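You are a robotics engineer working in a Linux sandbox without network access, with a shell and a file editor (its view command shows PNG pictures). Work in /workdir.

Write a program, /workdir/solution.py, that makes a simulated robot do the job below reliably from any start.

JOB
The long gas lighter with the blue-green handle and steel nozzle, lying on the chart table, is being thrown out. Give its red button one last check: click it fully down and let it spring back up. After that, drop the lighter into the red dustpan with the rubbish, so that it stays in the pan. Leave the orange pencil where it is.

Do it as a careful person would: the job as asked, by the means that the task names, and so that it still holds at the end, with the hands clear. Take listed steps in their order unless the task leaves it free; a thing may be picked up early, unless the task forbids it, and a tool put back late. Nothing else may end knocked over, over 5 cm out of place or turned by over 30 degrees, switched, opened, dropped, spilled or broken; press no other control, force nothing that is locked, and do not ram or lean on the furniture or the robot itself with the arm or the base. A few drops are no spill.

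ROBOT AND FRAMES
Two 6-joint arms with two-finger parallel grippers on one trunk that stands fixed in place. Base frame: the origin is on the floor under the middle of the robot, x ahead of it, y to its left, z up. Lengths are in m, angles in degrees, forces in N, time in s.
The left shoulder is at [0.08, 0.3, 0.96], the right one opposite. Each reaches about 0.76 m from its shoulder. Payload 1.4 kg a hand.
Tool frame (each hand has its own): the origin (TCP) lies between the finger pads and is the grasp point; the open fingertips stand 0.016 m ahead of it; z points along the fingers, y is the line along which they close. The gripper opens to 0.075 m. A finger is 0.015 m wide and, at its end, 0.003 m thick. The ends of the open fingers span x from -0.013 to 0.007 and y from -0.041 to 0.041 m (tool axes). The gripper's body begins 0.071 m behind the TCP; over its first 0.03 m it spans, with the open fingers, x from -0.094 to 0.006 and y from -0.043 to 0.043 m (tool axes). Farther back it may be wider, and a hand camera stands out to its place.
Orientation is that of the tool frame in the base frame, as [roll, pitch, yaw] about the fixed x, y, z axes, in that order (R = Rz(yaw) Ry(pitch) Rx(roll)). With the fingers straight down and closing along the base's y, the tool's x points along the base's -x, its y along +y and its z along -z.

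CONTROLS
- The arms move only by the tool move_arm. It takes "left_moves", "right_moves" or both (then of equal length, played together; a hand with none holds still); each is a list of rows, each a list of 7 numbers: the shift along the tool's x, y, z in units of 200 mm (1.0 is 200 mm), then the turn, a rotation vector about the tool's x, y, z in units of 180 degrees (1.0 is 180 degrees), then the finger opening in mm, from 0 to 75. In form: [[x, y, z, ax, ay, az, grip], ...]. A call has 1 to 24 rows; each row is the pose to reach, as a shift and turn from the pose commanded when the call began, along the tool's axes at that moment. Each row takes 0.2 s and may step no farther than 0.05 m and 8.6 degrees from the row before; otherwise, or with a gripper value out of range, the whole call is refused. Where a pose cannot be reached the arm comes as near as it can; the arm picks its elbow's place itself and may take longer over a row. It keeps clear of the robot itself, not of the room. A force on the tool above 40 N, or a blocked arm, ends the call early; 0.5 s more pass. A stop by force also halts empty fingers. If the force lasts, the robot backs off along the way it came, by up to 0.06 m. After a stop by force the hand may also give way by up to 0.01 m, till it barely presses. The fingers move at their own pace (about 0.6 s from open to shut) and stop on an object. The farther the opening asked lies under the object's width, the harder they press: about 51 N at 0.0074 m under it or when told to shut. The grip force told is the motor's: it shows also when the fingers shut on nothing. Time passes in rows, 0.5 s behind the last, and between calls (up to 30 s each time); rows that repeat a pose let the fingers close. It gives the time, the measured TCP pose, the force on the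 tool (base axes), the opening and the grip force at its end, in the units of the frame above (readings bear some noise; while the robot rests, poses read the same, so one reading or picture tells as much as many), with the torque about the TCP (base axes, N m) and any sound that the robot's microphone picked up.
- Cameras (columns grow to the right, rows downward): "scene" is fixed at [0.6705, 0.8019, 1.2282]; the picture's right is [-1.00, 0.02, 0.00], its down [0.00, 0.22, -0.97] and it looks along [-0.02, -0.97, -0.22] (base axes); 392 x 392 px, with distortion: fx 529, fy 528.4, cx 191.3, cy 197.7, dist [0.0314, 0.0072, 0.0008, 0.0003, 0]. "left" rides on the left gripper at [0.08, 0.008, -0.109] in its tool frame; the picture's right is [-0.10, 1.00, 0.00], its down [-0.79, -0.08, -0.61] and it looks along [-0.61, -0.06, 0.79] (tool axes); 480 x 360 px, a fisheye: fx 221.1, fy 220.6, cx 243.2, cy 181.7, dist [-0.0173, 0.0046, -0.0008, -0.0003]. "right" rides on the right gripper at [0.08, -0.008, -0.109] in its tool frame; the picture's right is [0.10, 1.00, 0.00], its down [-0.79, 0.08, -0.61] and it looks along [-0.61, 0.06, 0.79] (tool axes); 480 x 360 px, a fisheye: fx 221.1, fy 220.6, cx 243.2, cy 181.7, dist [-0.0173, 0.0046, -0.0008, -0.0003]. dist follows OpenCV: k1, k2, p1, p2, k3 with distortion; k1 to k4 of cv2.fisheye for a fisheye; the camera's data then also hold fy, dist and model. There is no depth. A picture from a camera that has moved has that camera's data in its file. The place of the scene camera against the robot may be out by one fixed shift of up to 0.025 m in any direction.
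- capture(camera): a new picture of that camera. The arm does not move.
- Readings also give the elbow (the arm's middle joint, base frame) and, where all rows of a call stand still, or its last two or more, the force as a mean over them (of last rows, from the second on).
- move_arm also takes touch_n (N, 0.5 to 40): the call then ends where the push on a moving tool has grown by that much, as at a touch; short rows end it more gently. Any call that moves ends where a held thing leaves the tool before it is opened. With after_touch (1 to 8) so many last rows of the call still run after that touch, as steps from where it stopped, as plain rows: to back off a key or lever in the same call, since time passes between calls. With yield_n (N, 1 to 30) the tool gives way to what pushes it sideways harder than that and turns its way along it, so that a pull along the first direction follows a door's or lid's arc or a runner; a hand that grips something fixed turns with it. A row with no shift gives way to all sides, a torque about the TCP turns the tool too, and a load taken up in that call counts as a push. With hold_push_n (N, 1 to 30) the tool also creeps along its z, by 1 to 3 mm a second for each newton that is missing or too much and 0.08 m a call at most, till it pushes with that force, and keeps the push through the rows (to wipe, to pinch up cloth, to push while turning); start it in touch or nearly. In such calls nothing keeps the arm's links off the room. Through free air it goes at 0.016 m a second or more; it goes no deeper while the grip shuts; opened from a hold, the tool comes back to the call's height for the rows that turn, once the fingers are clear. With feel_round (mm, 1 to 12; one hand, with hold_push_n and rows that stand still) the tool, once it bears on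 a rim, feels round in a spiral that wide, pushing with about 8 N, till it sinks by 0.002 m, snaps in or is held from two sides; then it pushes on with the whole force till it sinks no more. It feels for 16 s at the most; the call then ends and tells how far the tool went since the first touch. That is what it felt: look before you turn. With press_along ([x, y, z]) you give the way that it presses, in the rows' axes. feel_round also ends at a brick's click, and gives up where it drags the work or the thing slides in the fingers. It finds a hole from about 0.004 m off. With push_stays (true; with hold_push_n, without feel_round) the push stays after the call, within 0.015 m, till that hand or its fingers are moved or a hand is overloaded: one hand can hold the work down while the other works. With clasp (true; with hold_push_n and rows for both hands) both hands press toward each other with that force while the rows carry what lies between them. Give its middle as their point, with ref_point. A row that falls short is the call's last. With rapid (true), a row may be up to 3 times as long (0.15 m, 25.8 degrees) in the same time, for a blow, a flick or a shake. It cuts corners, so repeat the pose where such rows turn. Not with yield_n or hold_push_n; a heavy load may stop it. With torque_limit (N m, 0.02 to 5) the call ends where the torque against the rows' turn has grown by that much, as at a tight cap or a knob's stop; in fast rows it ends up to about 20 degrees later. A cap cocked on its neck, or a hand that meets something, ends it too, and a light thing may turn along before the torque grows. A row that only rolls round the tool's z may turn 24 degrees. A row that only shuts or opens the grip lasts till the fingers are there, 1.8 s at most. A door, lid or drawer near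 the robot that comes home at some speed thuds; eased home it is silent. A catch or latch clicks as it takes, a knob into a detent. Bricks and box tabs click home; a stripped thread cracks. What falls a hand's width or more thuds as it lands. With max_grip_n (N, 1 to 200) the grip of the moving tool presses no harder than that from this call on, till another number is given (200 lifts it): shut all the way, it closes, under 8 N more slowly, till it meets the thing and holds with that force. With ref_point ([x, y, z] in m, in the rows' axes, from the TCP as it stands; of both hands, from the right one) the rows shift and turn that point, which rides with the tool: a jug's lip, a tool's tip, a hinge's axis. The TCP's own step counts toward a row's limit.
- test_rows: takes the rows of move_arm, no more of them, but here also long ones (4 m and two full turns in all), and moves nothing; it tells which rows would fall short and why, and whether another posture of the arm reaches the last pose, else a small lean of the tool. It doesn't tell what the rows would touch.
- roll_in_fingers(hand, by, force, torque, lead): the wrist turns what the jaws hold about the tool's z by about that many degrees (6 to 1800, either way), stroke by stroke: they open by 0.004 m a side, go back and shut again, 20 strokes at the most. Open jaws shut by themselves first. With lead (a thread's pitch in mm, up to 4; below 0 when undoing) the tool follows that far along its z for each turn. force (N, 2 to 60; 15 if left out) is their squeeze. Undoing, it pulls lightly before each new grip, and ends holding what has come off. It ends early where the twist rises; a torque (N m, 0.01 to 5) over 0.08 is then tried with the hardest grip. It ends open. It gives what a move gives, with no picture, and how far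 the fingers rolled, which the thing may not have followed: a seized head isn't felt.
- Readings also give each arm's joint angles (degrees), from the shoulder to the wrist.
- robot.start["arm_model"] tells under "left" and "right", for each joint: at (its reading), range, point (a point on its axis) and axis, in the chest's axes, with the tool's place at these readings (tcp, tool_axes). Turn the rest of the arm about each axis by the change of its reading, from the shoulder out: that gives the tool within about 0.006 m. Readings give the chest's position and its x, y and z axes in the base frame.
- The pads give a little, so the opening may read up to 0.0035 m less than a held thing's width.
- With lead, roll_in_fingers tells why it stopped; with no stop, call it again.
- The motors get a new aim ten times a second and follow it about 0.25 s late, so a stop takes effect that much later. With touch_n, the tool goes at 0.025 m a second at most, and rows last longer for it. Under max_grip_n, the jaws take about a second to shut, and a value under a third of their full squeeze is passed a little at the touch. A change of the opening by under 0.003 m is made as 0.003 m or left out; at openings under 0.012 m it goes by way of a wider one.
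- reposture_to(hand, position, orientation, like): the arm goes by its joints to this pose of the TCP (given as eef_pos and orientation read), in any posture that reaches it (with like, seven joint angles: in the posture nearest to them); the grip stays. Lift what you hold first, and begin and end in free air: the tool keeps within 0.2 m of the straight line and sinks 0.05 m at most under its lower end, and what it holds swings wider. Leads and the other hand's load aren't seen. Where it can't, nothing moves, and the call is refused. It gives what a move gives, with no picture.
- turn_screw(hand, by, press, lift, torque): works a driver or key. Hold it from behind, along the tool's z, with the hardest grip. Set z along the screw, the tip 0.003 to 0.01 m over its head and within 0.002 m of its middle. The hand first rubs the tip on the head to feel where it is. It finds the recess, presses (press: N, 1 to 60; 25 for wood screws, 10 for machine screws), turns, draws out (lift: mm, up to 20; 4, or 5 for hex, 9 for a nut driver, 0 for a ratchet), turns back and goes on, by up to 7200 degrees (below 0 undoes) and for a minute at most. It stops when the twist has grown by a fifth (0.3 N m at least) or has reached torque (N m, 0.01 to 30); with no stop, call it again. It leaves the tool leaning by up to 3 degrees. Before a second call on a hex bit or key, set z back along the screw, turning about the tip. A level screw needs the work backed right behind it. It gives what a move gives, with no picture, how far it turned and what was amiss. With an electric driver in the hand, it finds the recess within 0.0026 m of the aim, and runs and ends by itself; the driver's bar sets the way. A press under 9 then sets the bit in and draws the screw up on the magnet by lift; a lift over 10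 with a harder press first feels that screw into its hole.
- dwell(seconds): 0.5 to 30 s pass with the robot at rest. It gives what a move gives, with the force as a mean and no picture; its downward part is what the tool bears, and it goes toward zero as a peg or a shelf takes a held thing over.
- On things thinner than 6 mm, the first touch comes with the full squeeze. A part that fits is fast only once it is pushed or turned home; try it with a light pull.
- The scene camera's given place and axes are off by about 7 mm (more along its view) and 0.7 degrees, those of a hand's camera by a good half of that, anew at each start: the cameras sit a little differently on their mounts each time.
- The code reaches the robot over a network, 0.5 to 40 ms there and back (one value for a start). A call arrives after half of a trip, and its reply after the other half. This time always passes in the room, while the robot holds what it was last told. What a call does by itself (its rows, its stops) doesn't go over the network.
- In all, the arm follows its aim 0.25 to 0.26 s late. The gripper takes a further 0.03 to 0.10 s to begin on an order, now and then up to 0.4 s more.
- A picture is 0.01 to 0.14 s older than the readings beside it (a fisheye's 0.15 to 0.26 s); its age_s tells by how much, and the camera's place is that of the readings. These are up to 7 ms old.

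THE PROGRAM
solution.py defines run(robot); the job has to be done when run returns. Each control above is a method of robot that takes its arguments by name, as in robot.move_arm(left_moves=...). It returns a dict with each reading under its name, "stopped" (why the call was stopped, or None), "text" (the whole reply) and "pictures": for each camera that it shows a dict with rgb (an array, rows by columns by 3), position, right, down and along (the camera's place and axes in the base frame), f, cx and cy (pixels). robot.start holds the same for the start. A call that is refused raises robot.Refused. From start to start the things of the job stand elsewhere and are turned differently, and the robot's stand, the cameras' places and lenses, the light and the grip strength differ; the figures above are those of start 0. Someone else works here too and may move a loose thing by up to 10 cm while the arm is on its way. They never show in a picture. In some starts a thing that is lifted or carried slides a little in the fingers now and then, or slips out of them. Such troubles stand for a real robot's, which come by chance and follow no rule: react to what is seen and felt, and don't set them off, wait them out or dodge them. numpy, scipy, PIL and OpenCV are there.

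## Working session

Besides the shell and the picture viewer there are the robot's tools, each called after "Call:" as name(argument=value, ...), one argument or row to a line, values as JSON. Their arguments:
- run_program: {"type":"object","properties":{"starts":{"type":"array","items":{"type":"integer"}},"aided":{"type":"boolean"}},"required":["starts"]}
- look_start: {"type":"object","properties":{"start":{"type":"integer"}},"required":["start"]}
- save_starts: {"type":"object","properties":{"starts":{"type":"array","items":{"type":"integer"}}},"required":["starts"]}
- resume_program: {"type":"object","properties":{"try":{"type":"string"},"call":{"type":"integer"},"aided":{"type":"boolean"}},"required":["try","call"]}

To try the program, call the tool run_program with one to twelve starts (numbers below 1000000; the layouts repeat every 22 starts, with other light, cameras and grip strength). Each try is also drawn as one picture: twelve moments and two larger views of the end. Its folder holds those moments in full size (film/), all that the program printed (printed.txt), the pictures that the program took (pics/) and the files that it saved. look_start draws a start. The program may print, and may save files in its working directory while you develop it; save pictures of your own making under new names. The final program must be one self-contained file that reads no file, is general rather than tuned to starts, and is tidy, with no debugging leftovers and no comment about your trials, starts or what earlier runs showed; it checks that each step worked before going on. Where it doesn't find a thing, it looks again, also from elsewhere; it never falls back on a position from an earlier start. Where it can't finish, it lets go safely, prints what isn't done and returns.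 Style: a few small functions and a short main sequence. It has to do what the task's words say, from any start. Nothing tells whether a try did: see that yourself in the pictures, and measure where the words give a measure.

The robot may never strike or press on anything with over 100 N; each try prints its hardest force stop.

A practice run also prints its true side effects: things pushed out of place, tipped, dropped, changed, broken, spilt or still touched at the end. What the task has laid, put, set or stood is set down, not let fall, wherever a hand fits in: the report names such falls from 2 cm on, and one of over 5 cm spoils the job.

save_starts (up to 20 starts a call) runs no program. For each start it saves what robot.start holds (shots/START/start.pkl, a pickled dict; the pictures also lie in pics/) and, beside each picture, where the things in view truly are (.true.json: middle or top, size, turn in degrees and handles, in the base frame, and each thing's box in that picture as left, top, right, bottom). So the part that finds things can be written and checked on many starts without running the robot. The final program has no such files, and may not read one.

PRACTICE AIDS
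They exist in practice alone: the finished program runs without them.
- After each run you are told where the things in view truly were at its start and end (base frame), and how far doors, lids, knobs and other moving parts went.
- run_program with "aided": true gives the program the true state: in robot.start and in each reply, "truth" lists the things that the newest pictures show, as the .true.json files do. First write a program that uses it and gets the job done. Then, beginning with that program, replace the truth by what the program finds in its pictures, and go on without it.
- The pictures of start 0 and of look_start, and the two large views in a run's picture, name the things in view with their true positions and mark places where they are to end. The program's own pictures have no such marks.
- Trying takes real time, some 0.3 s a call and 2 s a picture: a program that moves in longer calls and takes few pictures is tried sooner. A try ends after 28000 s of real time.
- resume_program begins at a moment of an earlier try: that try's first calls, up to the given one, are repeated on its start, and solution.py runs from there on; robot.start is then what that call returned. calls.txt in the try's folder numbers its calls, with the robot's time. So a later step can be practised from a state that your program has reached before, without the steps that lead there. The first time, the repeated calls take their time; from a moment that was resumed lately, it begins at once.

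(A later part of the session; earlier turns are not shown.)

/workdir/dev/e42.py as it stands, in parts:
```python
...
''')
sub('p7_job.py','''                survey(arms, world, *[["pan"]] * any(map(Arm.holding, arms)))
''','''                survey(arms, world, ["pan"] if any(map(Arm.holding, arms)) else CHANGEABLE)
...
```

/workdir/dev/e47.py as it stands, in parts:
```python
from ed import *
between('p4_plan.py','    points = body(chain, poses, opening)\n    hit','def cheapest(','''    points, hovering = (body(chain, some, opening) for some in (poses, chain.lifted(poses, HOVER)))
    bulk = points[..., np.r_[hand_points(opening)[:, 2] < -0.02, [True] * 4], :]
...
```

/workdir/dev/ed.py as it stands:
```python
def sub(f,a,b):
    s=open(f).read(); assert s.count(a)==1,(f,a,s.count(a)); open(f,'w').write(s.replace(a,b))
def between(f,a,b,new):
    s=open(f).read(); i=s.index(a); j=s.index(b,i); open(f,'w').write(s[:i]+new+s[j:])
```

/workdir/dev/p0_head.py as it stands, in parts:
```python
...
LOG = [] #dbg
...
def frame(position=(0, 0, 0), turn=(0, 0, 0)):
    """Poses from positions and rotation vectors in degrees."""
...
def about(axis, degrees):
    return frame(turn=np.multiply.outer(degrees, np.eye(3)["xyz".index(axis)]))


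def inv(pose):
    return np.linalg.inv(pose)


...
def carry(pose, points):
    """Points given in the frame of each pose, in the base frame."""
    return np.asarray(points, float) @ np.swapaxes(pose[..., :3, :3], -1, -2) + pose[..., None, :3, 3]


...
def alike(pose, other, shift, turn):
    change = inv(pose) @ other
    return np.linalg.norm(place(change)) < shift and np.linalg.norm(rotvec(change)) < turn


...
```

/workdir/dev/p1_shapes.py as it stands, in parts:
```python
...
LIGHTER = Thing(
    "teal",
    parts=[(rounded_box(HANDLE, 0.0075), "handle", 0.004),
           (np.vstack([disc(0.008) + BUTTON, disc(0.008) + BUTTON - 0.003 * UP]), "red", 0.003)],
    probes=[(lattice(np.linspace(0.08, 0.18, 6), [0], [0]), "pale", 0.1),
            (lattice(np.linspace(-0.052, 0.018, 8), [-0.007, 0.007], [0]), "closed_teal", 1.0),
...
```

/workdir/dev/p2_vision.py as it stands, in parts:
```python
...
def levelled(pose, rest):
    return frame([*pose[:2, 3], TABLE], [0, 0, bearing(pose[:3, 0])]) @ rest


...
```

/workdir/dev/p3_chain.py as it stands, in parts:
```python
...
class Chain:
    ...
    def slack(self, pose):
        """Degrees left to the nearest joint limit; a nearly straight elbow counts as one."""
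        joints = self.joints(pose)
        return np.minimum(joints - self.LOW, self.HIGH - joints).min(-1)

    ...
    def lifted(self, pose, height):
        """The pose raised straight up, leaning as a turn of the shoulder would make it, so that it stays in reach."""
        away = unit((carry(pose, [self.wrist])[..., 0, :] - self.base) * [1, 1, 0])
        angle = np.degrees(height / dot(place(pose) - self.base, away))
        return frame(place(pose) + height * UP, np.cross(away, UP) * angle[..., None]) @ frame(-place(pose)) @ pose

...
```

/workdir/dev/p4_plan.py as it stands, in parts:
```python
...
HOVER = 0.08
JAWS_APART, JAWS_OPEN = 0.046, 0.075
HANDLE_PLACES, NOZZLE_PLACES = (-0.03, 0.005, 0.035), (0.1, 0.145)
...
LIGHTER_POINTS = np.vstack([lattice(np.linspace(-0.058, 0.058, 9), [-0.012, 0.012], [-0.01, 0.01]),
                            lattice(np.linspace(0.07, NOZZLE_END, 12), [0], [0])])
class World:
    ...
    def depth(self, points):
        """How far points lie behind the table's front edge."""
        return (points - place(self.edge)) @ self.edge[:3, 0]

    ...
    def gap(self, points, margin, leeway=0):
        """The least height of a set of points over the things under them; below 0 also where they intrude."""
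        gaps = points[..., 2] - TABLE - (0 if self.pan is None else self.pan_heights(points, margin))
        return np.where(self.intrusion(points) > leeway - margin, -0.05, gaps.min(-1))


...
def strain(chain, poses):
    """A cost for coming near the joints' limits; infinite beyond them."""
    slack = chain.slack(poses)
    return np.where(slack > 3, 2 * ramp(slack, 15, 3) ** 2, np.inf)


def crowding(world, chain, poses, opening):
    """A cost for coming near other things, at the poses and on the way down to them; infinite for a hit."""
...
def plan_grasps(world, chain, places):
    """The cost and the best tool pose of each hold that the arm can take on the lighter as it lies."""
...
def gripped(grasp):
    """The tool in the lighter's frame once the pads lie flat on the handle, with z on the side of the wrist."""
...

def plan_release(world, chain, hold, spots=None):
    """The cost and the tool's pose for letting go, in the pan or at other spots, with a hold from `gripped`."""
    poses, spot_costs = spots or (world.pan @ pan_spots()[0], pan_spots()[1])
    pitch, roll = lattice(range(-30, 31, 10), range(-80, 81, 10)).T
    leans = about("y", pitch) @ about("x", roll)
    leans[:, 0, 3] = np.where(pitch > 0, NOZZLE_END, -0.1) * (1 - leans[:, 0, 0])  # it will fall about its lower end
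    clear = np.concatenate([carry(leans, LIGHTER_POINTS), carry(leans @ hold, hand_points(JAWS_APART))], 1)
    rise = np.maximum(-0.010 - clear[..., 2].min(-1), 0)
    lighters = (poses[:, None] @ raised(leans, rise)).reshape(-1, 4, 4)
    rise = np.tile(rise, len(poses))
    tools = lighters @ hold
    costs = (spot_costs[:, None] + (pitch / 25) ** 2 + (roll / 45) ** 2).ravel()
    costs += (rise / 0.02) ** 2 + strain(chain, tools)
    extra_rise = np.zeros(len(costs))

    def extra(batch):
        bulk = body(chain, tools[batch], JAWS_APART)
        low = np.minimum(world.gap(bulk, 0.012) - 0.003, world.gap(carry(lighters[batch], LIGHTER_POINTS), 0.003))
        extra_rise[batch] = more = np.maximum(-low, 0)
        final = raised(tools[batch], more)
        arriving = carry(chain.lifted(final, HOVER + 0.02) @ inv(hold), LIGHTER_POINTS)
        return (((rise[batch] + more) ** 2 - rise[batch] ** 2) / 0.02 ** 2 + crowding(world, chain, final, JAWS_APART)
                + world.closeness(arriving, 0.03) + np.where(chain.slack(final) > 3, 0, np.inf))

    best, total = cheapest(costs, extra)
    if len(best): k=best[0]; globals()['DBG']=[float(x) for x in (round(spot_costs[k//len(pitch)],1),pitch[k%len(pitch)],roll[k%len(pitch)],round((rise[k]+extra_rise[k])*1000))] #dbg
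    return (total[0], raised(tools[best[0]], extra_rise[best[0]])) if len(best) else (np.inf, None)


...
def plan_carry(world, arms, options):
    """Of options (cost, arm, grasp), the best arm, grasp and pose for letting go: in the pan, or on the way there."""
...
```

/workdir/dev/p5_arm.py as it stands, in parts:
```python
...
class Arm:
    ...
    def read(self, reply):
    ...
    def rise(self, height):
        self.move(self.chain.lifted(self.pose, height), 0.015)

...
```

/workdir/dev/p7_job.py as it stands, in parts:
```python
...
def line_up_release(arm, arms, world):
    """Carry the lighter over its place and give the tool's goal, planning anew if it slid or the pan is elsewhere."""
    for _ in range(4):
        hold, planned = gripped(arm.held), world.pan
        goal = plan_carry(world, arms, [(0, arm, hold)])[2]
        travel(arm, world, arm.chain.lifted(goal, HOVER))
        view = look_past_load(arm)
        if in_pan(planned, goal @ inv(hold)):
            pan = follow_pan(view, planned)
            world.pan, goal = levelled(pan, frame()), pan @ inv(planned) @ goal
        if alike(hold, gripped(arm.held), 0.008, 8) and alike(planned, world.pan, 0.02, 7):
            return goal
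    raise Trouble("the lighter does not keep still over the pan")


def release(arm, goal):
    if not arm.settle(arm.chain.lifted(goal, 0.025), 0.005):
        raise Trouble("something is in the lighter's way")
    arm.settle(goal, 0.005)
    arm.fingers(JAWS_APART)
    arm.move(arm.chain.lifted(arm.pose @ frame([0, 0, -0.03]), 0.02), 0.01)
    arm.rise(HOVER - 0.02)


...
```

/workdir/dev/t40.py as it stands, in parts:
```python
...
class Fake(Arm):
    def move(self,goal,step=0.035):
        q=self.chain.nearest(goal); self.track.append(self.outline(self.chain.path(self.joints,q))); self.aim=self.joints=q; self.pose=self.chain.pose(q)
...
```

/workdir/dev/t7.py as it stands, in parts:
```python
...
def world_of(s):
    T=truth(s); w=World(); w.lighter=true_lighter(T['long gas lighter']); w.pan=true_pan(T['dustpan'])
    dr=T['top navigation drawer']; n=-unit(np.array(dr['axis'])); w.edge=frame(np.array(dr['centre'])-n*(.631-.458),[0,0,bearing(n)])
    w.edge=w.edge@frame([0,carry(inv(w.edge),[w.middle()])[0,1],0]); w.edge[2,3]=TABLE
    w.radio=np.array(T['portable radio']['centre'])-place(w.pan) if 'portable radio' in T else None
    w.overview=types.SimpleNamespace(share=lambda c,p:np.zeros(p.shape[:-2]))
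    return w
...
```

View /tmp/a.png

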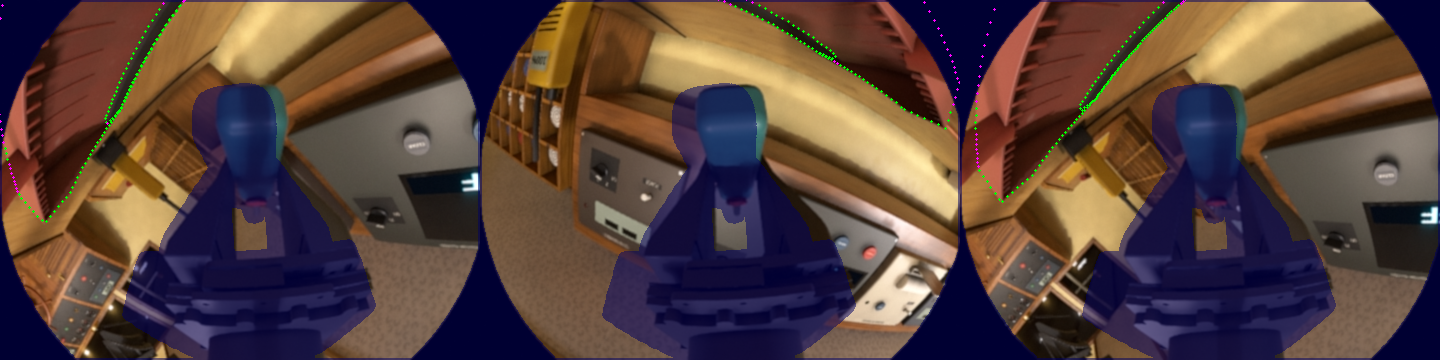

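```bash
cd /workdir/dev; cat > t54.py <<'E'
exec(open('t7.py').read().split("def one(s)")[0])
import re,collections
def one(k):
    rng=np.random.default_rng(k); s=[8,8,8,5,16,4,13,9,17,11,10,8][k%12]; w=world_of(s)
    for _ in range(99):
        a=rng.uniform(0,6.3); r=rng.uniform(.05,.1)*(k%3>0)
        L=frame([r*np.cos(a),r*np.sin(a),0])@w.lighter; P=carry(L,LIGHTER_POINTS)
        if w.gap(P,0.01,1)>0 and w.depth(P).min()>0.02 and w.depth(P).max()<0.42: break
    err=frame([*rng.normal(0,.012,2),0],[0,0,rng.normal(0,2)]); w.lighter=err@L; w.pan=err@w.pan; w.edge=err@w.edge; out=[]
    for n in range(5):
        try: arm,G,R=plan_carry(w,A,[(c,a,g) for a in A for c,g in plan_grasps(w,a.chain,HANDLE_PLACES+NOZZLE_PLACES)])
        except Trouble: return s,'fail',out
        plan=LOG[-1][1]; v=[float(x) for x in plan.split('rise (')[1].split(')')[0].split()]
        out.append((arm.name[0],round(float(plan.split()[4])),*[round(x) for x in v]))
        if 'True' not in plan: return s,n,out
        w.lighter=frame([*rng.normal(0,.008,2),0])@levelled(R@inv(gripped(G)),LIGHTER.rests[0])@about('z',rng.normal(0,3))
    return s,'loop',out
if __name__=='__main__':
    with mp.Pool(2) as P: R=P.map(one,range(48),1)
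    print(collections.Counter(r[1] for r in R),'rises',sorted(r[2][-1][-1] for r in R if r[2])[-12:],'spot',sorted(r[2][-1][2] for r in R if r[2])[-8:])
    for r in R:
        if r[1] not in(0,1) or r[2][-1][-1]>40: print(r)
E
time python t54.py
```

```text
Counter({0: 23, 1: 13, 2: 12}) rises [27, 27, 27, 27, 28, 28, 29, 29, 31, 34, 50, 53] spot [2, 4, 4, 8, 8, 8, 8, 8]
(8, 2, [('l', 28, 26, 0, -10, 2), ('l', 14, 12, -10, 40, 15), ('r', 7, 1, -10, 70, 27)])
(8, 2, [('l', 25, 23, 0, 10, 2), ('l', 14, 12, 0, 40, 11), ('r', 7, 1, -10, 70, 27)])
(8, 2, [('l', 24, 21, 0, -10, 2), ('l', 14, 12, -10, 40, 15), ('r', 7, 1, -30, 0, 28)])
(8, 2, [('l', 26, 22, 0, -10, 2), ('l', 15, 13, -10, 40, 15), ('r', 9, 1, -10, 70, 27)])
(8, 2, [('l', 25, 23, 0, -10, 2), ('l', 14, 12, -10, 40, 15), ('r', 7, 1, -10, 70, 27)])
(8, 2, [('l', 23, 21, 0, 10, 2), ('l', 15, 13, 0, 40, 11), ('r', 8, 1, -10, 70, 27)])
(8, 2, [('l', 27, 24, 0, 10, 2), ('l', 14, 12, -10, 40, 15), ('r', 7, 2, -10, 60, 15)])
(8, 2, [('l', 23, 22, 0, -10, 2), ('l', 16, 12, -10, 40, 15), ('r', 7, 1, -10, 70, 27)])
(8, 1, [('l', 21, 20, 0, -10, 2), ('l', 15, 2, -30, 40, 50)])
(8, 2, [('l', 27, 23, 0, -10, 2), ('l', 14, 12, -10, 40, 15), ('r', 7, 2, -10, 60, 15)])
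(8, 0, [('l', 35, 8, -20, -80, 53)])
(8, 2, [('l', 23, 22, 0, -10, 2), ('l', 14, 12, -10, 40, 15), ('r', 7, 1, -10, 70, 27)])
(8, 2, [('l', 21, 18, 0, -20, 6), ('l', 14, 10, 0, 40, 10), ('r', 5, 1, -10, 50, 15)])
(8, 2, [('l', 20, 18, 0, -10, 2), ('l', 12, 10, 0, 40, 11), ('r', 6, 1, -10, 50, 15)])
real	5m39.455s
user	10m44.112s
sys	0m6.503s
```

```bash
cd /workdir/dev; python - <<'E'
from ed import *
sub('p4_plan.py','''def plan_release(world''','''def falling(height):
    return (height / 0.02) ** 2 + (height / 0.032) ** 4


def plan_release(world''')
sub('p4_plan.py','costs += (rise / 0.02) ** 2 + strain(chain, tools)','costs += falling(rise) + strain(chain, tools)')
sub('p4_plan.py','''        return (((rise[batch] + more) ** 2 - rise[batch] ** 2) / 0.02 ** 2 + crowding(world, chain, final, JAWS_APART)
''','''        return (falling(rise[batch] + more) - falling(rise[batch]) + crowding(world, chain, final, JAWS_APART)
''')
sub('p7_job.py','''        if alike(hold, gripped(arm.held), 0.008, 8) and alike(planned, world.pan, 0.02, 7):
''','''        allowed = 0.045 if arm.chain.slack(goal) > 0 else 0.02
        if alike(hold, gripped(arm.held), 0.008, 8) and alike(planned, world.pan, allowed, 8):
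''')
sub('p7_job.py','''def release(arm, goal):
''','''def release(arm, goal):
    arm.move(arm.chain.lifted(goal, HOVER))
''')
E
python t40.py > /tmp/t40_d.txt; diff <(cut -c1-52 /tmp/t40_c.txt | awk '{$4="";print}') <(cut -c1-52 /tmp/t40_d.txt | awk '{$4="";print}'); time python t54.py | grep -v "^(8, 2"
```

```text
10,13c10,13
< 8 left True  0.93 (21.30 0 -10 2) x 8.1
< 8 left True  0.22 (11.90 -10 40 15) x 3.9
< 8 right False  1.56 (0.80 -10 70 27) x 37.
< 9 left False  1.39 (1.50 -10 60 28) x 36.
---
> 8 left True  0.93 (26.70 0 -10 2) x 8.1
> 8 left True  0.22 (12.10 -10 40 15) x 3.9
> 8 right False  1.56 (1.40 -10 60 15) x 37.
> 9 left False  1.56 (1.50 -10 60 20) x 37.
15c15
< 11 left True  0.41 (8 0 0 0) x 7.1
---
> 11 left True  0.41 (8.10 0 0 0) x 7.1
24c24
< 17 left False  2.08 (2 10 -50 27) x 38.
---
> 17 left False  2.80 (2 0 -50 25) x 39.
Counter({0: 29, 1: 14, 2: 5}) rises [26, 27, 28, 31, 31, 31, 31, 31, 31, 36, 36, 37] spot [8, 8, 8, 8, 8, 8, 8, 13]
real	5m35.671s
user	10m30.812s
sys	0m5.757s
```

```bash
cd /workdir/dev; sed -i 's/if r\[1\] not in(0,1) or r\[2\]\[-1\]\[-1\]>40: print(r)/if r[1] not in(0,1,2) or r[2][-1][1]>11: print(r)/' t54.py; python t54.py
```

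```text
Counter({0: 29, 1: 14, 2: 5}) rises [26, 27, 28, 31, 31, 31, 31, 31, 31, 36, 36, 37] spot [8, 8, 8, 8, 8, 8, 8, 13]
(8, 0, [('l', 32, 8, -30, -80, 31)])
(8, 0, [('l', 28, 4, -30, -80, 36)])
(5, 0, [('l', 16, 8, -10, 40, 15)])
(8, 0, [('l', 31, 6, -30, -80, 31)])
(8, 0, [('l', 32, 8, -30, -80, 31)])
(8, 0, [('l', 28, 4, -30, -80, 36)])
(8, 0, [('l', 32, 8, -30, -80, 31)])
(5, 0, [('l', 16, 8, -10, 40, 15)])
(13, 0, [('l', 12, 2, -30, 20, 31)])
(8, 0, [('l', 31, 8, -30, -80, 31)])
(5, 0, [('l', 16, 8, -10, 40, 15)])
(4, 0, [('l', 13, 1, -20, 80, 23)])
(10, 0, [('l', 13, 1, 0, -20, 8)])
(8, 0, [('l', 39, 13, -30, 80, 37)])
(5, 0, [('l', 16, 8, -10, 40, 15)])
```

```bash
cd /workdir/dev; ls; cat p4_plan.py
```

```text
ba.py
bak0
bak1
bak2
bak3
bak4
base0.py
bench.py
brief.sh
btn.py
build.sh
cam.py
clr.py
cmdlog.py
col.py
e1.py
e2.py
e40.py
e41.py
e42.py
e43.py
e44.py
e45.py
e46.py
e47.py
ed.py
fin.py
final_v2.py
kin.py
lagfit.py
lagfit2.py
lagfit3.py
lastviews.py
load.py
lv.py
moved.py
p0_head.py
p1_shapes.py
p2_vision.py
p2b_room.py
p3_chain.py
p4_plan.py
p5_arm.py
p6_survey.py
p7_job.py
p9_debug.py
piv.py
rect.py
sheet.py
slips.py
snd.py
st.py
stiff.py
t1.py
t10.py
t11.py
t12.py
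t13.py
t14.py
t15.py
t16.py
t17.py
t18.py
t19.py
t2.py
t20.py
t21.py
t22.py
t23.py
t24.py
t25.py
t26.py
t27.py
t28.py
t29.py
t3.py
t30.py
t31.py
t32.py
t33.py
t34.py
t35.py
t36.py
t37.py
t38.py
t39.py
t4.py
t40.py
t41.py
t42.py
t43.py
t44.py
t45.py
t46.py
t47.py
t48.py
t49.py
t5.py
t50.py
t51.py
t52.py
t53.py
t54.py
t6.py
t7.py
t7b.py
t8.py
t9.py
util.py
x1.py
x2.py
x3.py
x4.py
x5.py
x_bal.py
zoom.py
# ---------------------------------------------------------------- planning

FINGERS_DOWN = about("y", 180)
HOVER = 0.08
JAWS_APART, JAWS_OPEN = 0.046, 0.075
HANDLE_PLACES, NOZZLE_PLACES = (-0.03, 0.005, 0.035), (0.1, 0.145)
INSTRUMENT_DEPTH, INSTRUMENT_HEIGHT = 0.345, 0.17
RADIO_RADIUS, RADIO_HEIGHT = 0.06, 0.29
LEEWAY = 0.02  # how much of the space kept round them may be used where there is no other way
RELAY_COST = 5


def filled(corners, spacing):
    """Points on all lines between the corners, thinned to the given spacing."""
    shares = np.linspace(0, 1, 9)[:, None, None, None]
    points = np.vstack([corners, (corners[:, None] * shares + corners[None] * (1 - shares)).reshape(-1, 3)])
    return points[np.unique(np.round(points / spacing), axis=0, return_index=True)[1]]


@functools.cache
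def hand_points(opening):
    """Points that stand for the gripper, its camera and the wrist in clearance checks."""
    parts = hand_parts(opening)
    camera = lattice([0.074, 0.1], [-0.018, 0.018], [-0.105, -0.133])
    stalk = lattice(np.linspace(0, 0.07, 5), [0], [-0.115])
    tips = np.vstack([blade[blade[:, 2] > 0] for blade in parts[:2]])
    return np.vstack([tips, camera, stalk] + [filled(blade, 0.012) for blade in parts[:2]]
                     + [filled(part, 0.03) for part in parts[2:]])


def wrist_motor(chain, pose):
    """Points on the motor that stands out from the wrist."""
    wrist = carry(pose, [chain.wrist])
    left = np.cross(UP, unit((wrist - chain.base) * [1, 1, 0]))
    out = unit(np.cross(pose[..., None, :3, 2], left))
    ring = lattice([0.1], [-0.033, 0.033], [-0.033, 0.033])
    return wrist + out * ring[:, :1] + left * ring[:, 1:2] + np.cross(out, left) * ring[:, 2:]


LIGHTER_POINTS = np.vstack([lattice(np.linspace(-0.058, 0.058, 9), [-0.012, 0.012], [-0.01, 0.01]),
                            lattice(np.linspace(0.07, NOZZLE_END, 12), [0], [0])])


class World:
    """Where things are, as last seen, and a picture of the whole table. The radio's place counts from the pan's."""

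    def __init__(self):
        self.lighter = self.pan = self.edge = self.radio = self.overview = None
        self.landed = False

    def middle(self):
        """The place to look at: between the things, or straight ahead while neither has been seen."""
        known = [place(pose) for pose in (self.lighter, self.pan) if pose is not None]
        return np.mean(known or [[0.7, 0, TABLE]], 0)

    def depth(self, points):
        """How far points lie behind the table's front edge."""
        return (points - place(self.edge)) @ self.edge[:3, 0]

    def pan_heights(self, points, margin):
        """The pan's height under each point, all its parts being wider by the margin."""
        x, y = np.moveaxis(((points - place(self.pan)) @ self.pan[:3, :3])[..., :2], -1, 0)
        y = np.abs(y)
        footprint = (x > PAN_BACK - margin) & (x < PAN_LIP + margin) & (y < PAN_SIDE + margin)
        hollow = (x > PAN_BACK + 0.012 + margin) & (y < PAN_SIDE - 0.003 - margin)
        grip = (x > PAN_GRIP - margin) & (x < PAN_BACK + 0.012 + margin) & (y < 0.013 + margin)
        floor = np.where(x > PAN_STEP - margin, STEP_HEIGHT, 0.002)
        wall = np.interp(x - margin, [PAN_KNEE, PAN_LIP], [PAN_HEIGHT, 0])
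        return np.where(grip, PAN_TOP, footprint * np.where(hollow, floor, np.maximum(wall, floor)))

    def intrusion(self, points):
        """How far a set of points reaches into the space kept round the instruments and the radio."""
        height = points[..., 2] - TABLE
        depths = np.full(height.shape, -1.0)
        if self.edge is not None:
            depths = np.minimum(self.depth(points) - INSTRUMENT_DEPTH, height - INSTRUMENT_HEIGHT)
        if self.radio is not None and self.pan is not None:
            distance = np.linalg.norm((points - place(self.pan) - self.radio)[..., :2], axis=-1)
            depths = np.maximum(depths, np.minimum(RADIO_RADIUS - distance, RADIO_HEIGHT - height))
        return depths.max(-1)

    def closeness(self, points, margin):
        return (np.maximum(self.intrusion(points) + margin, 0) / 0.028) ** 2

    def gap(self, points, margin, leeway=0):
        """The least height of a set of points over the things under them; below 0 also where they intrude."""
        gaps = points[..., 2] - TABLE - (0 if self.pan is None else self.pan_heights(points, margin))
        return np.where(self.intrusion(points) > leeway - margin, -0.05, gaps.min(-1))


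def body(chain, poses, opening):
    return np.concatenate([carry(poses, hand_points(opening)), wrist_motor(chain, poses)], -2)


def strain(chain, poses):
    """A cost for coming near the joints' limits; infinite beyond them."""
    slack = chain.slack(poses)
    return np.where(slack > 3, 2 * ramp(slack, 15, 3) ** 2, np.inf)


def crowding(world, chain, poses, opening):
    """A cost for coming near other things, at the poses and on the way down to them; infinite for a hit."""
    points, hovering = (body(chain, some, opening) for some in (poses, chain.lifted(poses, HOVER)))
    bulk = points[..., np.r_[hand_points(opening)[:, 2] < -0.02, [True] * 4], :]
    cost = sum(price * (world.gap(points, margin) < 0) for margin, price in ((0.008, 3), (0.016, 1), (0.028, 0.5)))
    cost = cost + 8 * ramp(world.gap(bulk, 0.004), 0.025, 0.005) ** 2 + 2 * world.closeness(hovering, 0.03)
    hit = (world.gap(points, 0.002, LEEWAY) < 0) | (world.gap(hovering, 0.004, LEEWAY) < 0)
    return np.where(hit, np.inf, cost + 10 * (world.intrusion(hovering) > -0.004))


def cheapest(costs, extra, count=1):
    """Indices and totals of the best candidates, working out the dear extra cost only as far as needed."""
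    order = np.argsort(costs)[:min(np.isfinite(costs).sum(), 3000)]
    totals = np.full(len(order), np.inf)
    for first in range(0, len(order), 150):
        batch = order[first:first + 150]
        if costs[batch[0]] > np.sort(totals)[:count][-1]:
            break
        totals[first:first + 150] = costs[batch] + extra(batch)
    best = [k for k in np.argsort(totals)[:count] if np.isfinite(totals[k])]
    return order[best], totals[best]


def ground_frame(lighter):
    """The lighter's frame turned about its length so that z is as near as can be to straight up."""
    pose = lighter.copy()
    pose[:3, 1] = unit(np.cross(UP, pose[:3, 0]))
    pose[:3, 2] = np.cross(pose[:3, 0], pose[:3, 1])
    return pose


def plan_press(world, chain):
    """The cost and the tool's pose, in the lighter's frame, for the shut fingertips on the button."""
    yaw, pitch, roll = lattice(range(0, 360, 15), range(-36, 37, 6), range(-60, 61, 6)).T
    poses = about("z", yaw) @ about("x", roll) @ about("y", pitch) @ FINGERS_DOWN
    down = -poses[:, 2, :3]
    contact = FINGERTIP + np.clip(5 * down, -1, 1) * [0.004, 0.002, 0]
    poses[:, :3, 3] = BUTTON - (poses[:, :3, :3] @ contact[..., None])[..., 0]
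    tools = world.lighter @ poses
    costs = ((pitch / 20) ** 2 + (roll / 20) ** 2 + strain(chain, tools)
             + 0.8 * np.sin(np.radians(yaw)) ** 2 + 0.8 * np.sin(np.radians(yaw / 2)) ** 2)

    def extra(batch):
        x, y, z = np.moveaxis(carry(poses[batch], hand_points(0)[hand_points(0)[:, 2] < -0.02]), -1, 0)
        on_lighter = (np.abs(y) < 0.025) & (x > -0.07) & (z < np.where(x > 0.07, 0.02, 0.03))
        return crowding(world, chain, tools[batch], 0) + np.where(on_lighter.any(-1), np.inf, 0)

    best, total = cheapest(costs, extra)
    return (total[0], poses[best[0]]) if len(best) else (np.inf, None)


def grasps(x):
    """Tool poses at a place along the lighter, in its ground frame, and their costs: a row of rolls for each hold."""
    on_nozzle = x > HANDLE[0]
    pitches, rolls = ((-36, -27, -18), (-7, 0, 7)) if on_nozzle else (range(-36, 37, 9), range(-35, 36, 7))
    flip, pitch, roll = lattice((0, 180), pitches, rolls).T
    poses = about("x", roll) @ about("z", flip) @ about("y", pitch) @ FINGERS_DOWN
    poses[:, :3, 3] = [x, 0, 0] - poses[:, :3, 2] * [0.007, FINGERTIP[2], 0]
    tips = carry(poses, lattice([-0.005, 0.007], [-0.026, 0.026], [FINGERTIP[2]]))
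    depth = 0.008 + 0.0038 * np.maximum(ramp(np.abs(roll), 0, 21), on_nozzle)
    imbalance = 80 * x if on_nozzle else ((x - 0.005) / 0.028) ** 2
    costs = imbalance + (pitch / 28) ** 2 + (roll / 14) ** 2 + (roll / 13) ** 4
    return raised(poses, -depth - tips[..., 2].min(-1)).reshape(-1, len(rolls), 4, 4), costs.reshape(-1, len(rolls))


def plan_grasps(world, chain, places):
    """The cost and the best tool pose of each hold that the arm can take on the lighter as it lies."""
    between_jaws = lattice([-0.005, 0.007], np.linspace(-0.5, 0.5, 9) * JAWS_APART, [FINGERTIP[2]])
    for poses, costs in map(grasps, places):
        tools = ground_frame(world.lighter) @ poses
        costs += np.where(world.gap(carry(tools, between_jaws), 0.004) < 0, np.inf, strain(chain, tools))
        in_reach = np.isfinite(costs)
        costs[in_reach] += crowding(world, chain, tools[in_reach], JAWS_APART)
        yield from ((row.min(), rolls[row.argmin()]) for row, rolls in zip(costs, poses) if np.isfinite(row.min()))


def gripped(grasp):
    """The tool in the lighter's frame once the pads lie flat on the handle, with z on the side of the wrist."""
    lighter = inv(grasp)
    x = unit(lighter[:3, 0] * [1, 0, 1])
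    z = np.cross(x, [0, 1, 0]) * -np.sign(x[0])
    lighter[:3] = np.transpose([x, np.cross(z, x), z, place(lighter) * [1, 0, 1]])
    return inv(lighter)


def misplacement(poses):
    """How badly the lighter lies at these poses in the pan's frame: near or over its walls, or out over the lip."""
    butt, neck, tip, middle = np.moveaxis(carry(poses, lattice([-0.052, 0.052, NOZZLE_END, 0.068], [0], [0])), -2, 0)
    cost = (np.hypot(middle[..., 0], middle[..., 1]) / 0.05) ** 2
    for point, radius in ((butt, 0.016), (neck, 0.016), (tip, 0.005)):
        room = np.minimum(PAN_SIDE - 0.003 - np.abs(point[..., 1]), point[..., 0] - PAN_BACK - 0.012) - radius
        front = (PAN_LIP if point is tip else PAN_STEP - radius) - point[..., 0]
        cost = cost + (np.minimum(room - 0.018, 0) / 0.009) ** 2 + (np.minimum(front - 0.005, 0) / 0.018) ** 2
    return cost


@functools.cache
def pan_spots():
    """Good poses for the lighter in the pan's frame, a few for each direction, and their costs."""
    spots = []
    for yaw in range(0, 360, 6):
        poses = frame(lattice(np.arange(-0.06, 0.07, 0.01), np.arange(-0.08, 0.09, 0.01), [0.014]), [0, 0, yaw])
        poses = poses @ frame([-0.068, 0, 0])
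        costs = misplacement(poses)
        spots += [(poses[k], costs[k]) for k in np.argsort(costs)[[0, 1, 2, 4, 6, 9, 13, 18, 24]] if costs[k] < 20]
    return np.array([pose for pose, _ in spots]), np.array([cost for _, cost in spots])


def falling(height):
    return (height / 0.02) ** 2 + (height / 0.032) ** 4


def plan_release(world, chain, hold, spots=None):
    """The cost and the tool's pose for letting go, in the pan or at other spots, with a hold from `gripped`."""
    poses, spot_costs = spots or (world.pan @ pan_spots()[0], pan_spots()[1])
    pitch, roll = lattice(range(-30, 31, 10), range(-80, 81, 10)).T
    leans = about("y", pitch) @ about("x", roll)
    leans[:, 0, 3] = np.where(pitch > 0, NOZZLE_END, -0.1) * (1 - leans[:, 0, 0])  # it will fall about its lower end
    clear = np.concatenate([carry(leans, LIGHTER_POINTS), carry(leans @ hold, hand_points(JAWS_APART))], 1)
    rise = np.maximum(-0.010 - clear[..., 2].min(-1), 0)
    lighters = (poses[:, None] @ raised(leans, rise)).reshape(-1, 4, 4)
    rise = np.tile(rise, len(poses))
    tools = lighters @ hold
    costs = (spot_costs[:, None] + (pitch / 25) ** 2 + (roll / 45) ** 2).ravel()
    costs += falling(rise) + strain(chain, tools)
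    extra_rise = np.zeros(len(costs))

    def extra(batch):
        bulk = body(chain, tools[batch], JAWS_APART)
        low = np.minimum(world.gap(bulk, 0.012) - 0.003, world.gap(carry(lighters[batch], LIGHTER_POINTS), 0.003))
        extra_rise[batch] = more = np.maximum(-low, 0)
        final = raised(tools[batch], more)
        arriving = carry(chain.lifted(final, HOVER + 0.02) @ inv(hold), LIGHTER_POINTS)
        return (falling(rise[batch] + more) - falling(rise[batch]) + crowding(world, chain, final, JAWS_APART)
                + world.closeness(arriving, 0.03) + np.where(chain.slack(final) > 3, 0, np.inf))

    best, total = cheapest(costs, extra)
    if len(best): k=best[0]; globals()['DBG']=[float(x) for x in (round(spot_costs[k//len(pitch)],1),pitch[k%len(pitch)],roll[k%len(pitch)],round((rise[k]+extra_rise[k])*1000))] #dbg
    return (total[0], raised(tools[best[0]], extra_rise[best[0]])) if len(best) else (np.inf, None)


def table_spots(world, arms):
    """Free poses for the lighter on the table, and the cost of bringing it to the pan from each."""
    grid = lattice(np.arange(0.06, 0.2, 0.025), np.arange(-0.3, 0.31, 0.025), range(0, 360, 15))
    spots = world.edge @ frame(grid * [1, 1, 0] + 0.014 * UP, grid * [0, 0, 1])
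    points = carry(spots, LIGHTER_POINTS)
    spots = spots[(world.gap(points, 0.035) > 0.003) & (world.depth(points).min(-1) > 0.04)]
    onward = np.full(len(spots), np.inf)
    holds = [(poses[costs < 10], costs[costs < 10]) for x in HANDLE_PLACES for poses, costs in zip(*grasps(x))]
    for arm, (poses, costs) in itertools.product(arms, holds):
        letting_go, _ = plan_release(world, arm.chain, gripped(poses[costs.argmin()]))
        totals = costs + strain(arm.chain, spots[:, None] @ poses) + letting_go
        better = np.flatnonzero(totals.min(-1) < onward)
        hands = body(arm.chain, spots[better] @ poses[totals[better].argmin(-1)], JAWS_APART)
        onward[better] = np.minimum(onward[better], totals[better].min(-1) + 6 * (world.gap(hands, 0.03) < 0))
    footprint = lattice(np.linspace(-0.07, 0.2, 16), [-0.025, 0, 0.025], [-0.014])
    costs = RELAY_COST + onward + 20 * world.overview.share("clutter", carry(spots, footprint))
    best = np.argsort(costs)[:900]
    return spots[best], costs[best]


def plan_carry(world, arms, options):
    """Of options (cost, arm, grasp), the best arm, grasp and pose for letting go: in the pan, or on the way there."""
    best = np.inf, None, None, None
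    for relay in (False, True) if options else ():
        spots = table_spots(world, arms) if relay else None
        for cost, arm, grasp in sorted(options, key=lambda option: option[0]):
            if cost + relay * RELAY_COST < best[0]:
                more, release = plan_release(world, arm.chain, gripped(grasp), spots)
                if cost + more < best[0]: keep = arm.name, relay, cost + more, cost, 'spot/pitch/roll/rise', DBG, 'tilts', np.degrees(np.arccos(-grasp[2, 2])), np.degrees(np.arccos(-release[2, 2])), 'x', 1000 * grasp[0, 3], 'roll', np.degrees(np.arcsin(grasp[2, 1])) #dbg
                best = min(best, (cost + more, arm, grasp, release), key=lambda plan: plan[0])
        if best[0] < 2 * RELAY_COST:
            break
    if best[1] is None:
        raise Trouble("no hand can bring the lighter to the pan")
    note('CARRY plan', *keep) #dbg
    return best[1:]
```

```bash
cd /workdir/dev; cat p7_job.py; cat t54.py; cat t40.py; cat build.sh
```

```text
# ---------------------------------------------------------------- the click

FIRST_PRESS, FIRM_PRESS, HARDEST_PRESS = 18, 22, 32


def upright(lighter):
    return lighter[2, 2] > 0.8


def choose_press(arms, world):
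    """The shut fingertips on the button or, if the lighter lies on its side, the open fingers round it."""
    if upright(world.lighter):
        plans = [(*plan_press(world, arm.chain), arm, 0) for arm in arms]
    else:
        plans = [(cost, inv(world.lighter) @ ground_frame(world.lighter) @ grasp, arm, JAWS_APART)
                 for arm in arms for cost, grasp in plan_grasps(world, arm.chain, BUTTON[:1])]
    cost, offset, arm, opening = min(plans, key=lambda plan: plan[0], default=[None] * 4)
    if offset is None:
        raise Trouble("the button is out of reach")
    note('PRESS plan', arm.name, cost, 'tilt', np.degrees(np.arccos(-offset[2, 2])), 'yaw', bearing(-offset[:3, 0])) #dbg
    return arm, offset, opening


def bear_down(arm):
    """Press straight down, by bending each joint as such a force would, till well past the click or off the button."""
    rest, bend = arm.aim, np.degrees(arm.chain.sinking(arm.joints) / arm.STIFFNESS)
    newtons, enough, lowest = 0, HARDEST_PRESS, arm.pose[2, 3] - 0.025
    while newtons < 1.5 * HARDEST_PRESS and arm.force[2] < enough and arm.pose[2, 3] > lowest and not arm.stopped:
        newtons += np.clip(enough + 1 - arm.force[2], 2, 7) if newtons else FIRST_PRESS
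        arm.command(rest + newtons * bend, 0.008)
        note('bear', newtons, arm.force, 1000 * place(arm.pose), arm.clicked) #dbg
        if arm.clicked:
            enough = np.clip(arm.force[2] + 5, FIRM_PRESS, enough)


def press(arm, goal):
    arm.move(raised(goal, -0.003), 0.005)
    note('CONTACT', 1000 * place(arm.pose - goal), arm.force) #dbg
    rest = arm.aim
    bear_down(arm)
    arm.command(rest, 0.01)


def pinch(arm, goal):
    arm.settle(goal)
    arm.fingers(0)
    arm.fingers(JAWS_APART)


def click(arms, world):
    """Push the button fully down, which its click bears out, and take the hand off it."""
    arm, offset, lighter = line_up(arms, world, choose_press)
    lighter = descend(arm, lighter, offset, (0.035, 0.016))
    arm.clicked = False
    (press if upright(world.lighter) else pinch)(arm, lighter @ offset)
    arm.rise(0.02)
    arm.rise(HOVER - 0.02)
    if not arm.clicked:
        raise Trouble("the button did not click")


# ---------------------------------------------------------------- the disposal

def choose_grasp(arms, world):
    """The grasp that is best together with the way of letting go that it leads to; never one on the button."""
    places = (HANDLE_PLACES if upright(world.lighter) else HANDLE_PLACES[:2]) + NOZZLE_PLACES
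    options = [(cost, arm, grasp) for arm in arms for cost, grasp in plan_grasps(world, arm.chain, places)]
    arm, grasp, _ = plan_carry(world, arms, options)
    return arm, inv(world.lighter) @ ground_frame(world.lighter) @ grasp, JAWS_APART


def look_past_load(arm):
    """Measure how the lighter sits in the fingers, and give the picture with the lighter masked out."""
    view = arm.look()
    if not arm.holding():
        raise Trouble("the lighter is not in the fingers")
    arm.held = inv(follow_held(view, arm.pose @ inv(arm.held))) @ arm.pose
    view.hide_lighter(arm.pose @ inv(arm.held))
    note('hold', arm.width * 1000, 1000 * place(gripped(arm.held)), rotvec(gripped(arm.held) @ inv(FINGERS_DOWN))) #dbg
    return view


def pick_up(arms, world):
    arm, offset, lighter = line_up(arms, world, choose_grasp)
    lighter = descend(arm, lighter, offset, (0.035, 0.012))
    arm.settle(lighter @ offset)
    arm.held = inv(lighter) @ ground_frame(lighter) @ gripped(inv(ground_frame(lighter)) @ arm.pose)
    note('before grip', 1000 * place(inv(lighter) @ arm.pose), 1000 * place(offset), arm.force) #dbg
    arm.fingers(0)
    if not arm.holding() or (offset[0, 3] > HANDLE[0] and arm.width > NOZZLE_WIDTH + 0.002):
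        arm.fingers(JAWS_APART)
        raise Trouble("the fingers have not shut on the lighter alone")
    arm.rise(0.04)
    look_past_load(arm)
    return arm


def line_up_release(arm, arms, world):
    """Carry the lighter over its place and give the tool's goal, planning anew if it slid or the pan is elsewhere."""
    for _ in range(4):
        hold, planned = gripped(arm.held), world.pan
        goal = plan_carry(world, arms, [(0, arm, hold)])[2]
        travel(arm, world, arm.chain.lifted(goal, HOVER))
        view = look_past_load(arm)
        if in_pan(planned, goal @ inv(hold)):
            pan = follow_pan(view, planned)
            world.pan, goal = levelled(pan, frame()), pan @ inv(planned) @ goal
        allowed = 0.045 if arm.chain.slack(goal) > 0 else 0.02
        if alike(hold, gripped(arm.held), 0.008, 8) and alike(planned, world.pan, allowed, 8):
            return goal
    raise Trouble("the lighter does not keep still over the pan")


def release(arm, goal):
    arm.move(arm.chain.lifted(goal, HOVER))
    if not arm.settle(arm.chain.lifted(goal, 0.025), 0.005):
        raise Trouble("something is in the lighter's way")
    arm.settle(goal, 0.005)
    arm.fingers(JAWS_APART)
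    arm.move(arm.chain.lifted(arm.pose @ frame([0, 0, -0.03]), 0.02), 0.01)
    arm.rise(HOVER - 0.02)


def seen_in_pan(arm, world):
    lighter = find(arm.look(), LIGHTER)
    return bool(lighter) and lighter.merit > 1 and in_pan(world.pan, lighter.level)


def throw_out(arms, world):
    """Move the lighter till it is seen lying in the pan; it may be set down on the way for a better grasp."""
    for _ in range(5):
        if world.landed:
            return make_room(None, arms, world)
        arm = next(filter(Arm.holding, arms), None) or pick_up(arms, world)
        goal = line_up_release(arm, arms, world)
        release(arm, goal)
        world.landed = in_pan(world.pan, goal @ inv(arm.held)) and seen_in_pan(arm, world)
        if not world.landed:
            survey(arms, world, CHANGEABLE)
    raise Trouble("the lighter does not come to lie in the pan")


# ---------------------------------------------------------------- the job

def back_off(arms):
    for arm in arms:
        if arm.opening == 0 and not arm.holding():
            arm.fingers(JAWS_APART)
        height = arm.pose[2, 3] - TABLE
        if height < HOVER:
            arm.rise(HOVER + 0.02 - height)


def attempt(step, arms, world, tries):
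    """Do a step; after any trouble, back off, take a new look at the table and begin the step again."""
    for count in range(1, tries + 1):
        try:
            if count > 1:
                back_off(arms)
                survey(arms, world, ["pan"] if any(map(Arm.holding, arms)) else CHANGEABLE)
            return step(arms, world)
        except Trouble as trouble: #dbg
            note('TROUBLE', trouble) #dbg
            if count == tries: #dbg
                raise #dbg
        except Trouble:
            if count == tries:
                raise


def let_go(arms, world):
    """Set down what is held on whatever lies under it, and take the hands away."""
    for arm in filter(Arm.holding, arms):
        arm.command(arm.chain.nearest(raised(arm.pose, -max(world.gap(arm.outline(arm.pose), 0.005), 0))), 0.01)
        arm.fingers(JAWS_APART)
    with contextlib.suppress(Trouble):
        back_off(arms)


def run(robot):
    arms, world = [Arm(robot, name) for name in ("left", "right")], World()
    to_do = ["click the lighter's button", "drop the lighter into the dustpan"]
    try:
        get_ready(arms, world)
        attempt(click, arms, world, 5)
        to_do.pop(0)
        attempt(throw_out, arms, world, 12)
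    except (Trouble, robot.Refused) as trouble:
        print(f"Not done: {'; '.join(to_do)}. Reason: {trouble}.")
        let_go(arms, world)
exec(open('t7.py').read().split("def one(s)")[0])
import re,collections
def one(k):
    rng=np.random.default_rng(k); s=[8,8,8,5,16,4,13,9,17,11,10,8][k%12]; w=world_of(s)
    for _ in range(99):
        a=rng.uniform(0,6.3); r=rng.uniform(.05,.1)*(k%3>0)
        L=frame([r*np.cos(a),r*np.sin(a),0])@w.lighter; P=carry(L,LIGHTER_POINTS)
        if w.gap(P,0.01,1)>0 and w.depth(P).min()>0.02 and w.depth(P).max()<0.42: break
    err=frame([*rng.normal(0,.012,2),0],[0,0,rng.normal(0,2)]); w.lighter=err@L; w.pan=err@w.pan; w.edge=err@w.edge; out=[]
    for n in range(5):
        try: arm,G,R=plan_carry(w,A,[(c,a,g) for a in A for c,g in plan_grasps(w,a.chain,HANDLE_PLACES+NOZZLE_PLACES)])
        except Trouble: return s,'fail',out
        plan=LOG[-1][1]; v=[float(x) for x in plan.split('rise (')[1].split(')')[0].split()]
        out.append((arm.name[0],round(float(plan.split()[4])),*[round(x) for x in v]))
        if 'True' not in plan: return s,n,out
        w.lighter=frame([*rng.normal(0,.008,2),0])@levelled(R@inv(gripped(G)),LIGHTER.rests[0])@about('z',rng.normal(0,3))
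    return s,'loop',out
if __name__=='__main__':
    with mp.Pool(2) as P: R=P.map(one,range(48),1)
    print(collections.Counter(r[1] for r in R),'rises',sorted(r[2][-1][-1] for r in R if r[2])[-12:],'spot',sorted(r[2][-1][2] for r in R if r[2])[-8:])
    for r in R:
        if r[1] not in(0,1,2) or r[2][-1][1]>11: print(r)
exec(open('t7.py').read().split("def one(s)")[0])
class Fake(Arm):
    def move(self,goal,step=0.035):
        q=self.chain.nearest(goal); self.track.append(self.outline(self.chain.path(self.joints,q))); self.aim=self.joints=q; self.pose=self.chain.pose(q)
def one(s):
    w=world_of(s); arms=[Fake(types.SimpleNamespace(start=d),h) for h in('left','right')]
    radio=np.array([9,9,0]) if w.radio is None else w.radio+place(w.pan); lines=[]
    for k in range(3):
        arm,G,R=plan_carry(w,arms,[(c,a,g) for a in arms for c,g in plan_grasps(w,a.chain,HANDLE_PLACES+NOZZLE_PLACES)])
        plan=LOG[-1][1]; line=f'{s:2d} '+plan[11:].replace('spot/pitch/roll/rise ','').replace('.00','').split('tilts')[0].ljust(44)+'x'+plan.split(' x')[1][:4]
        for held,a,b in ((1,arm.chain.lifted(ground_frame(w.lighter)@G,0.04),arm.chain.lifted(R,HOVER)),(0,arm.chain.lifted(R,HOVER),arm.parking)):
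            arm.opening,arm.width,arm.held=(0,0.027,gripped(G)) if held else (JAWS_APART,0.046,None)
            arm.aim=arm.joints=arm.chain.nearest(a); arm.pose=arm.chain.pose(arm.joints); arm.track=[]; travel(arm,w,b)
            P=np.vstack(arm.track).reshape(-1,3); lo=P[P[:,2]<TABLE+.27]; j=np.minimum(w.depth(P)-.345,P[:,2]-TABLE-.17).argmax()
            line+=f" | r{1000*np.linalg.norm((lo-radio)[:,:2],axis=1).min():3.0f} d{1000*w.depth(P[j]):3.0f} h{1000*(P[j,2]-TABLE):3.0f} n{sum(map(len,arm.track)):2d}"+(f" top{1000*(np.vstack(arm.track)[...,2].min(-1).max()-TABLE):3.0f}" if held else '')
        lines.append(line)
        if 'True' not in plan: break
        w.lighter=levelled(R@inv(gripped(G)),LIGHTER.rests[0])
    return '\n'.join(lines)
if __name__=='__main__':
    with mp.Pool(2) as P: print('\n'.join(P.map(one,range(22),1)))
#!/bin/bash
cd /workdir/dev
P="p0_head.py p1_shapes.py p2_vision.py p2b_room.py p3_chain.py p4_plan.py p5_arm.py p6_survey.py p7_job.py"
if [ "$1" = final ]; then cat $P | grep -v '#dbg$' > ../solution.py; else cat $P p9_debug.py $2 > ../solution.py; fi
python -m py_compile ../solution.py && wc -l ../solution.py
```

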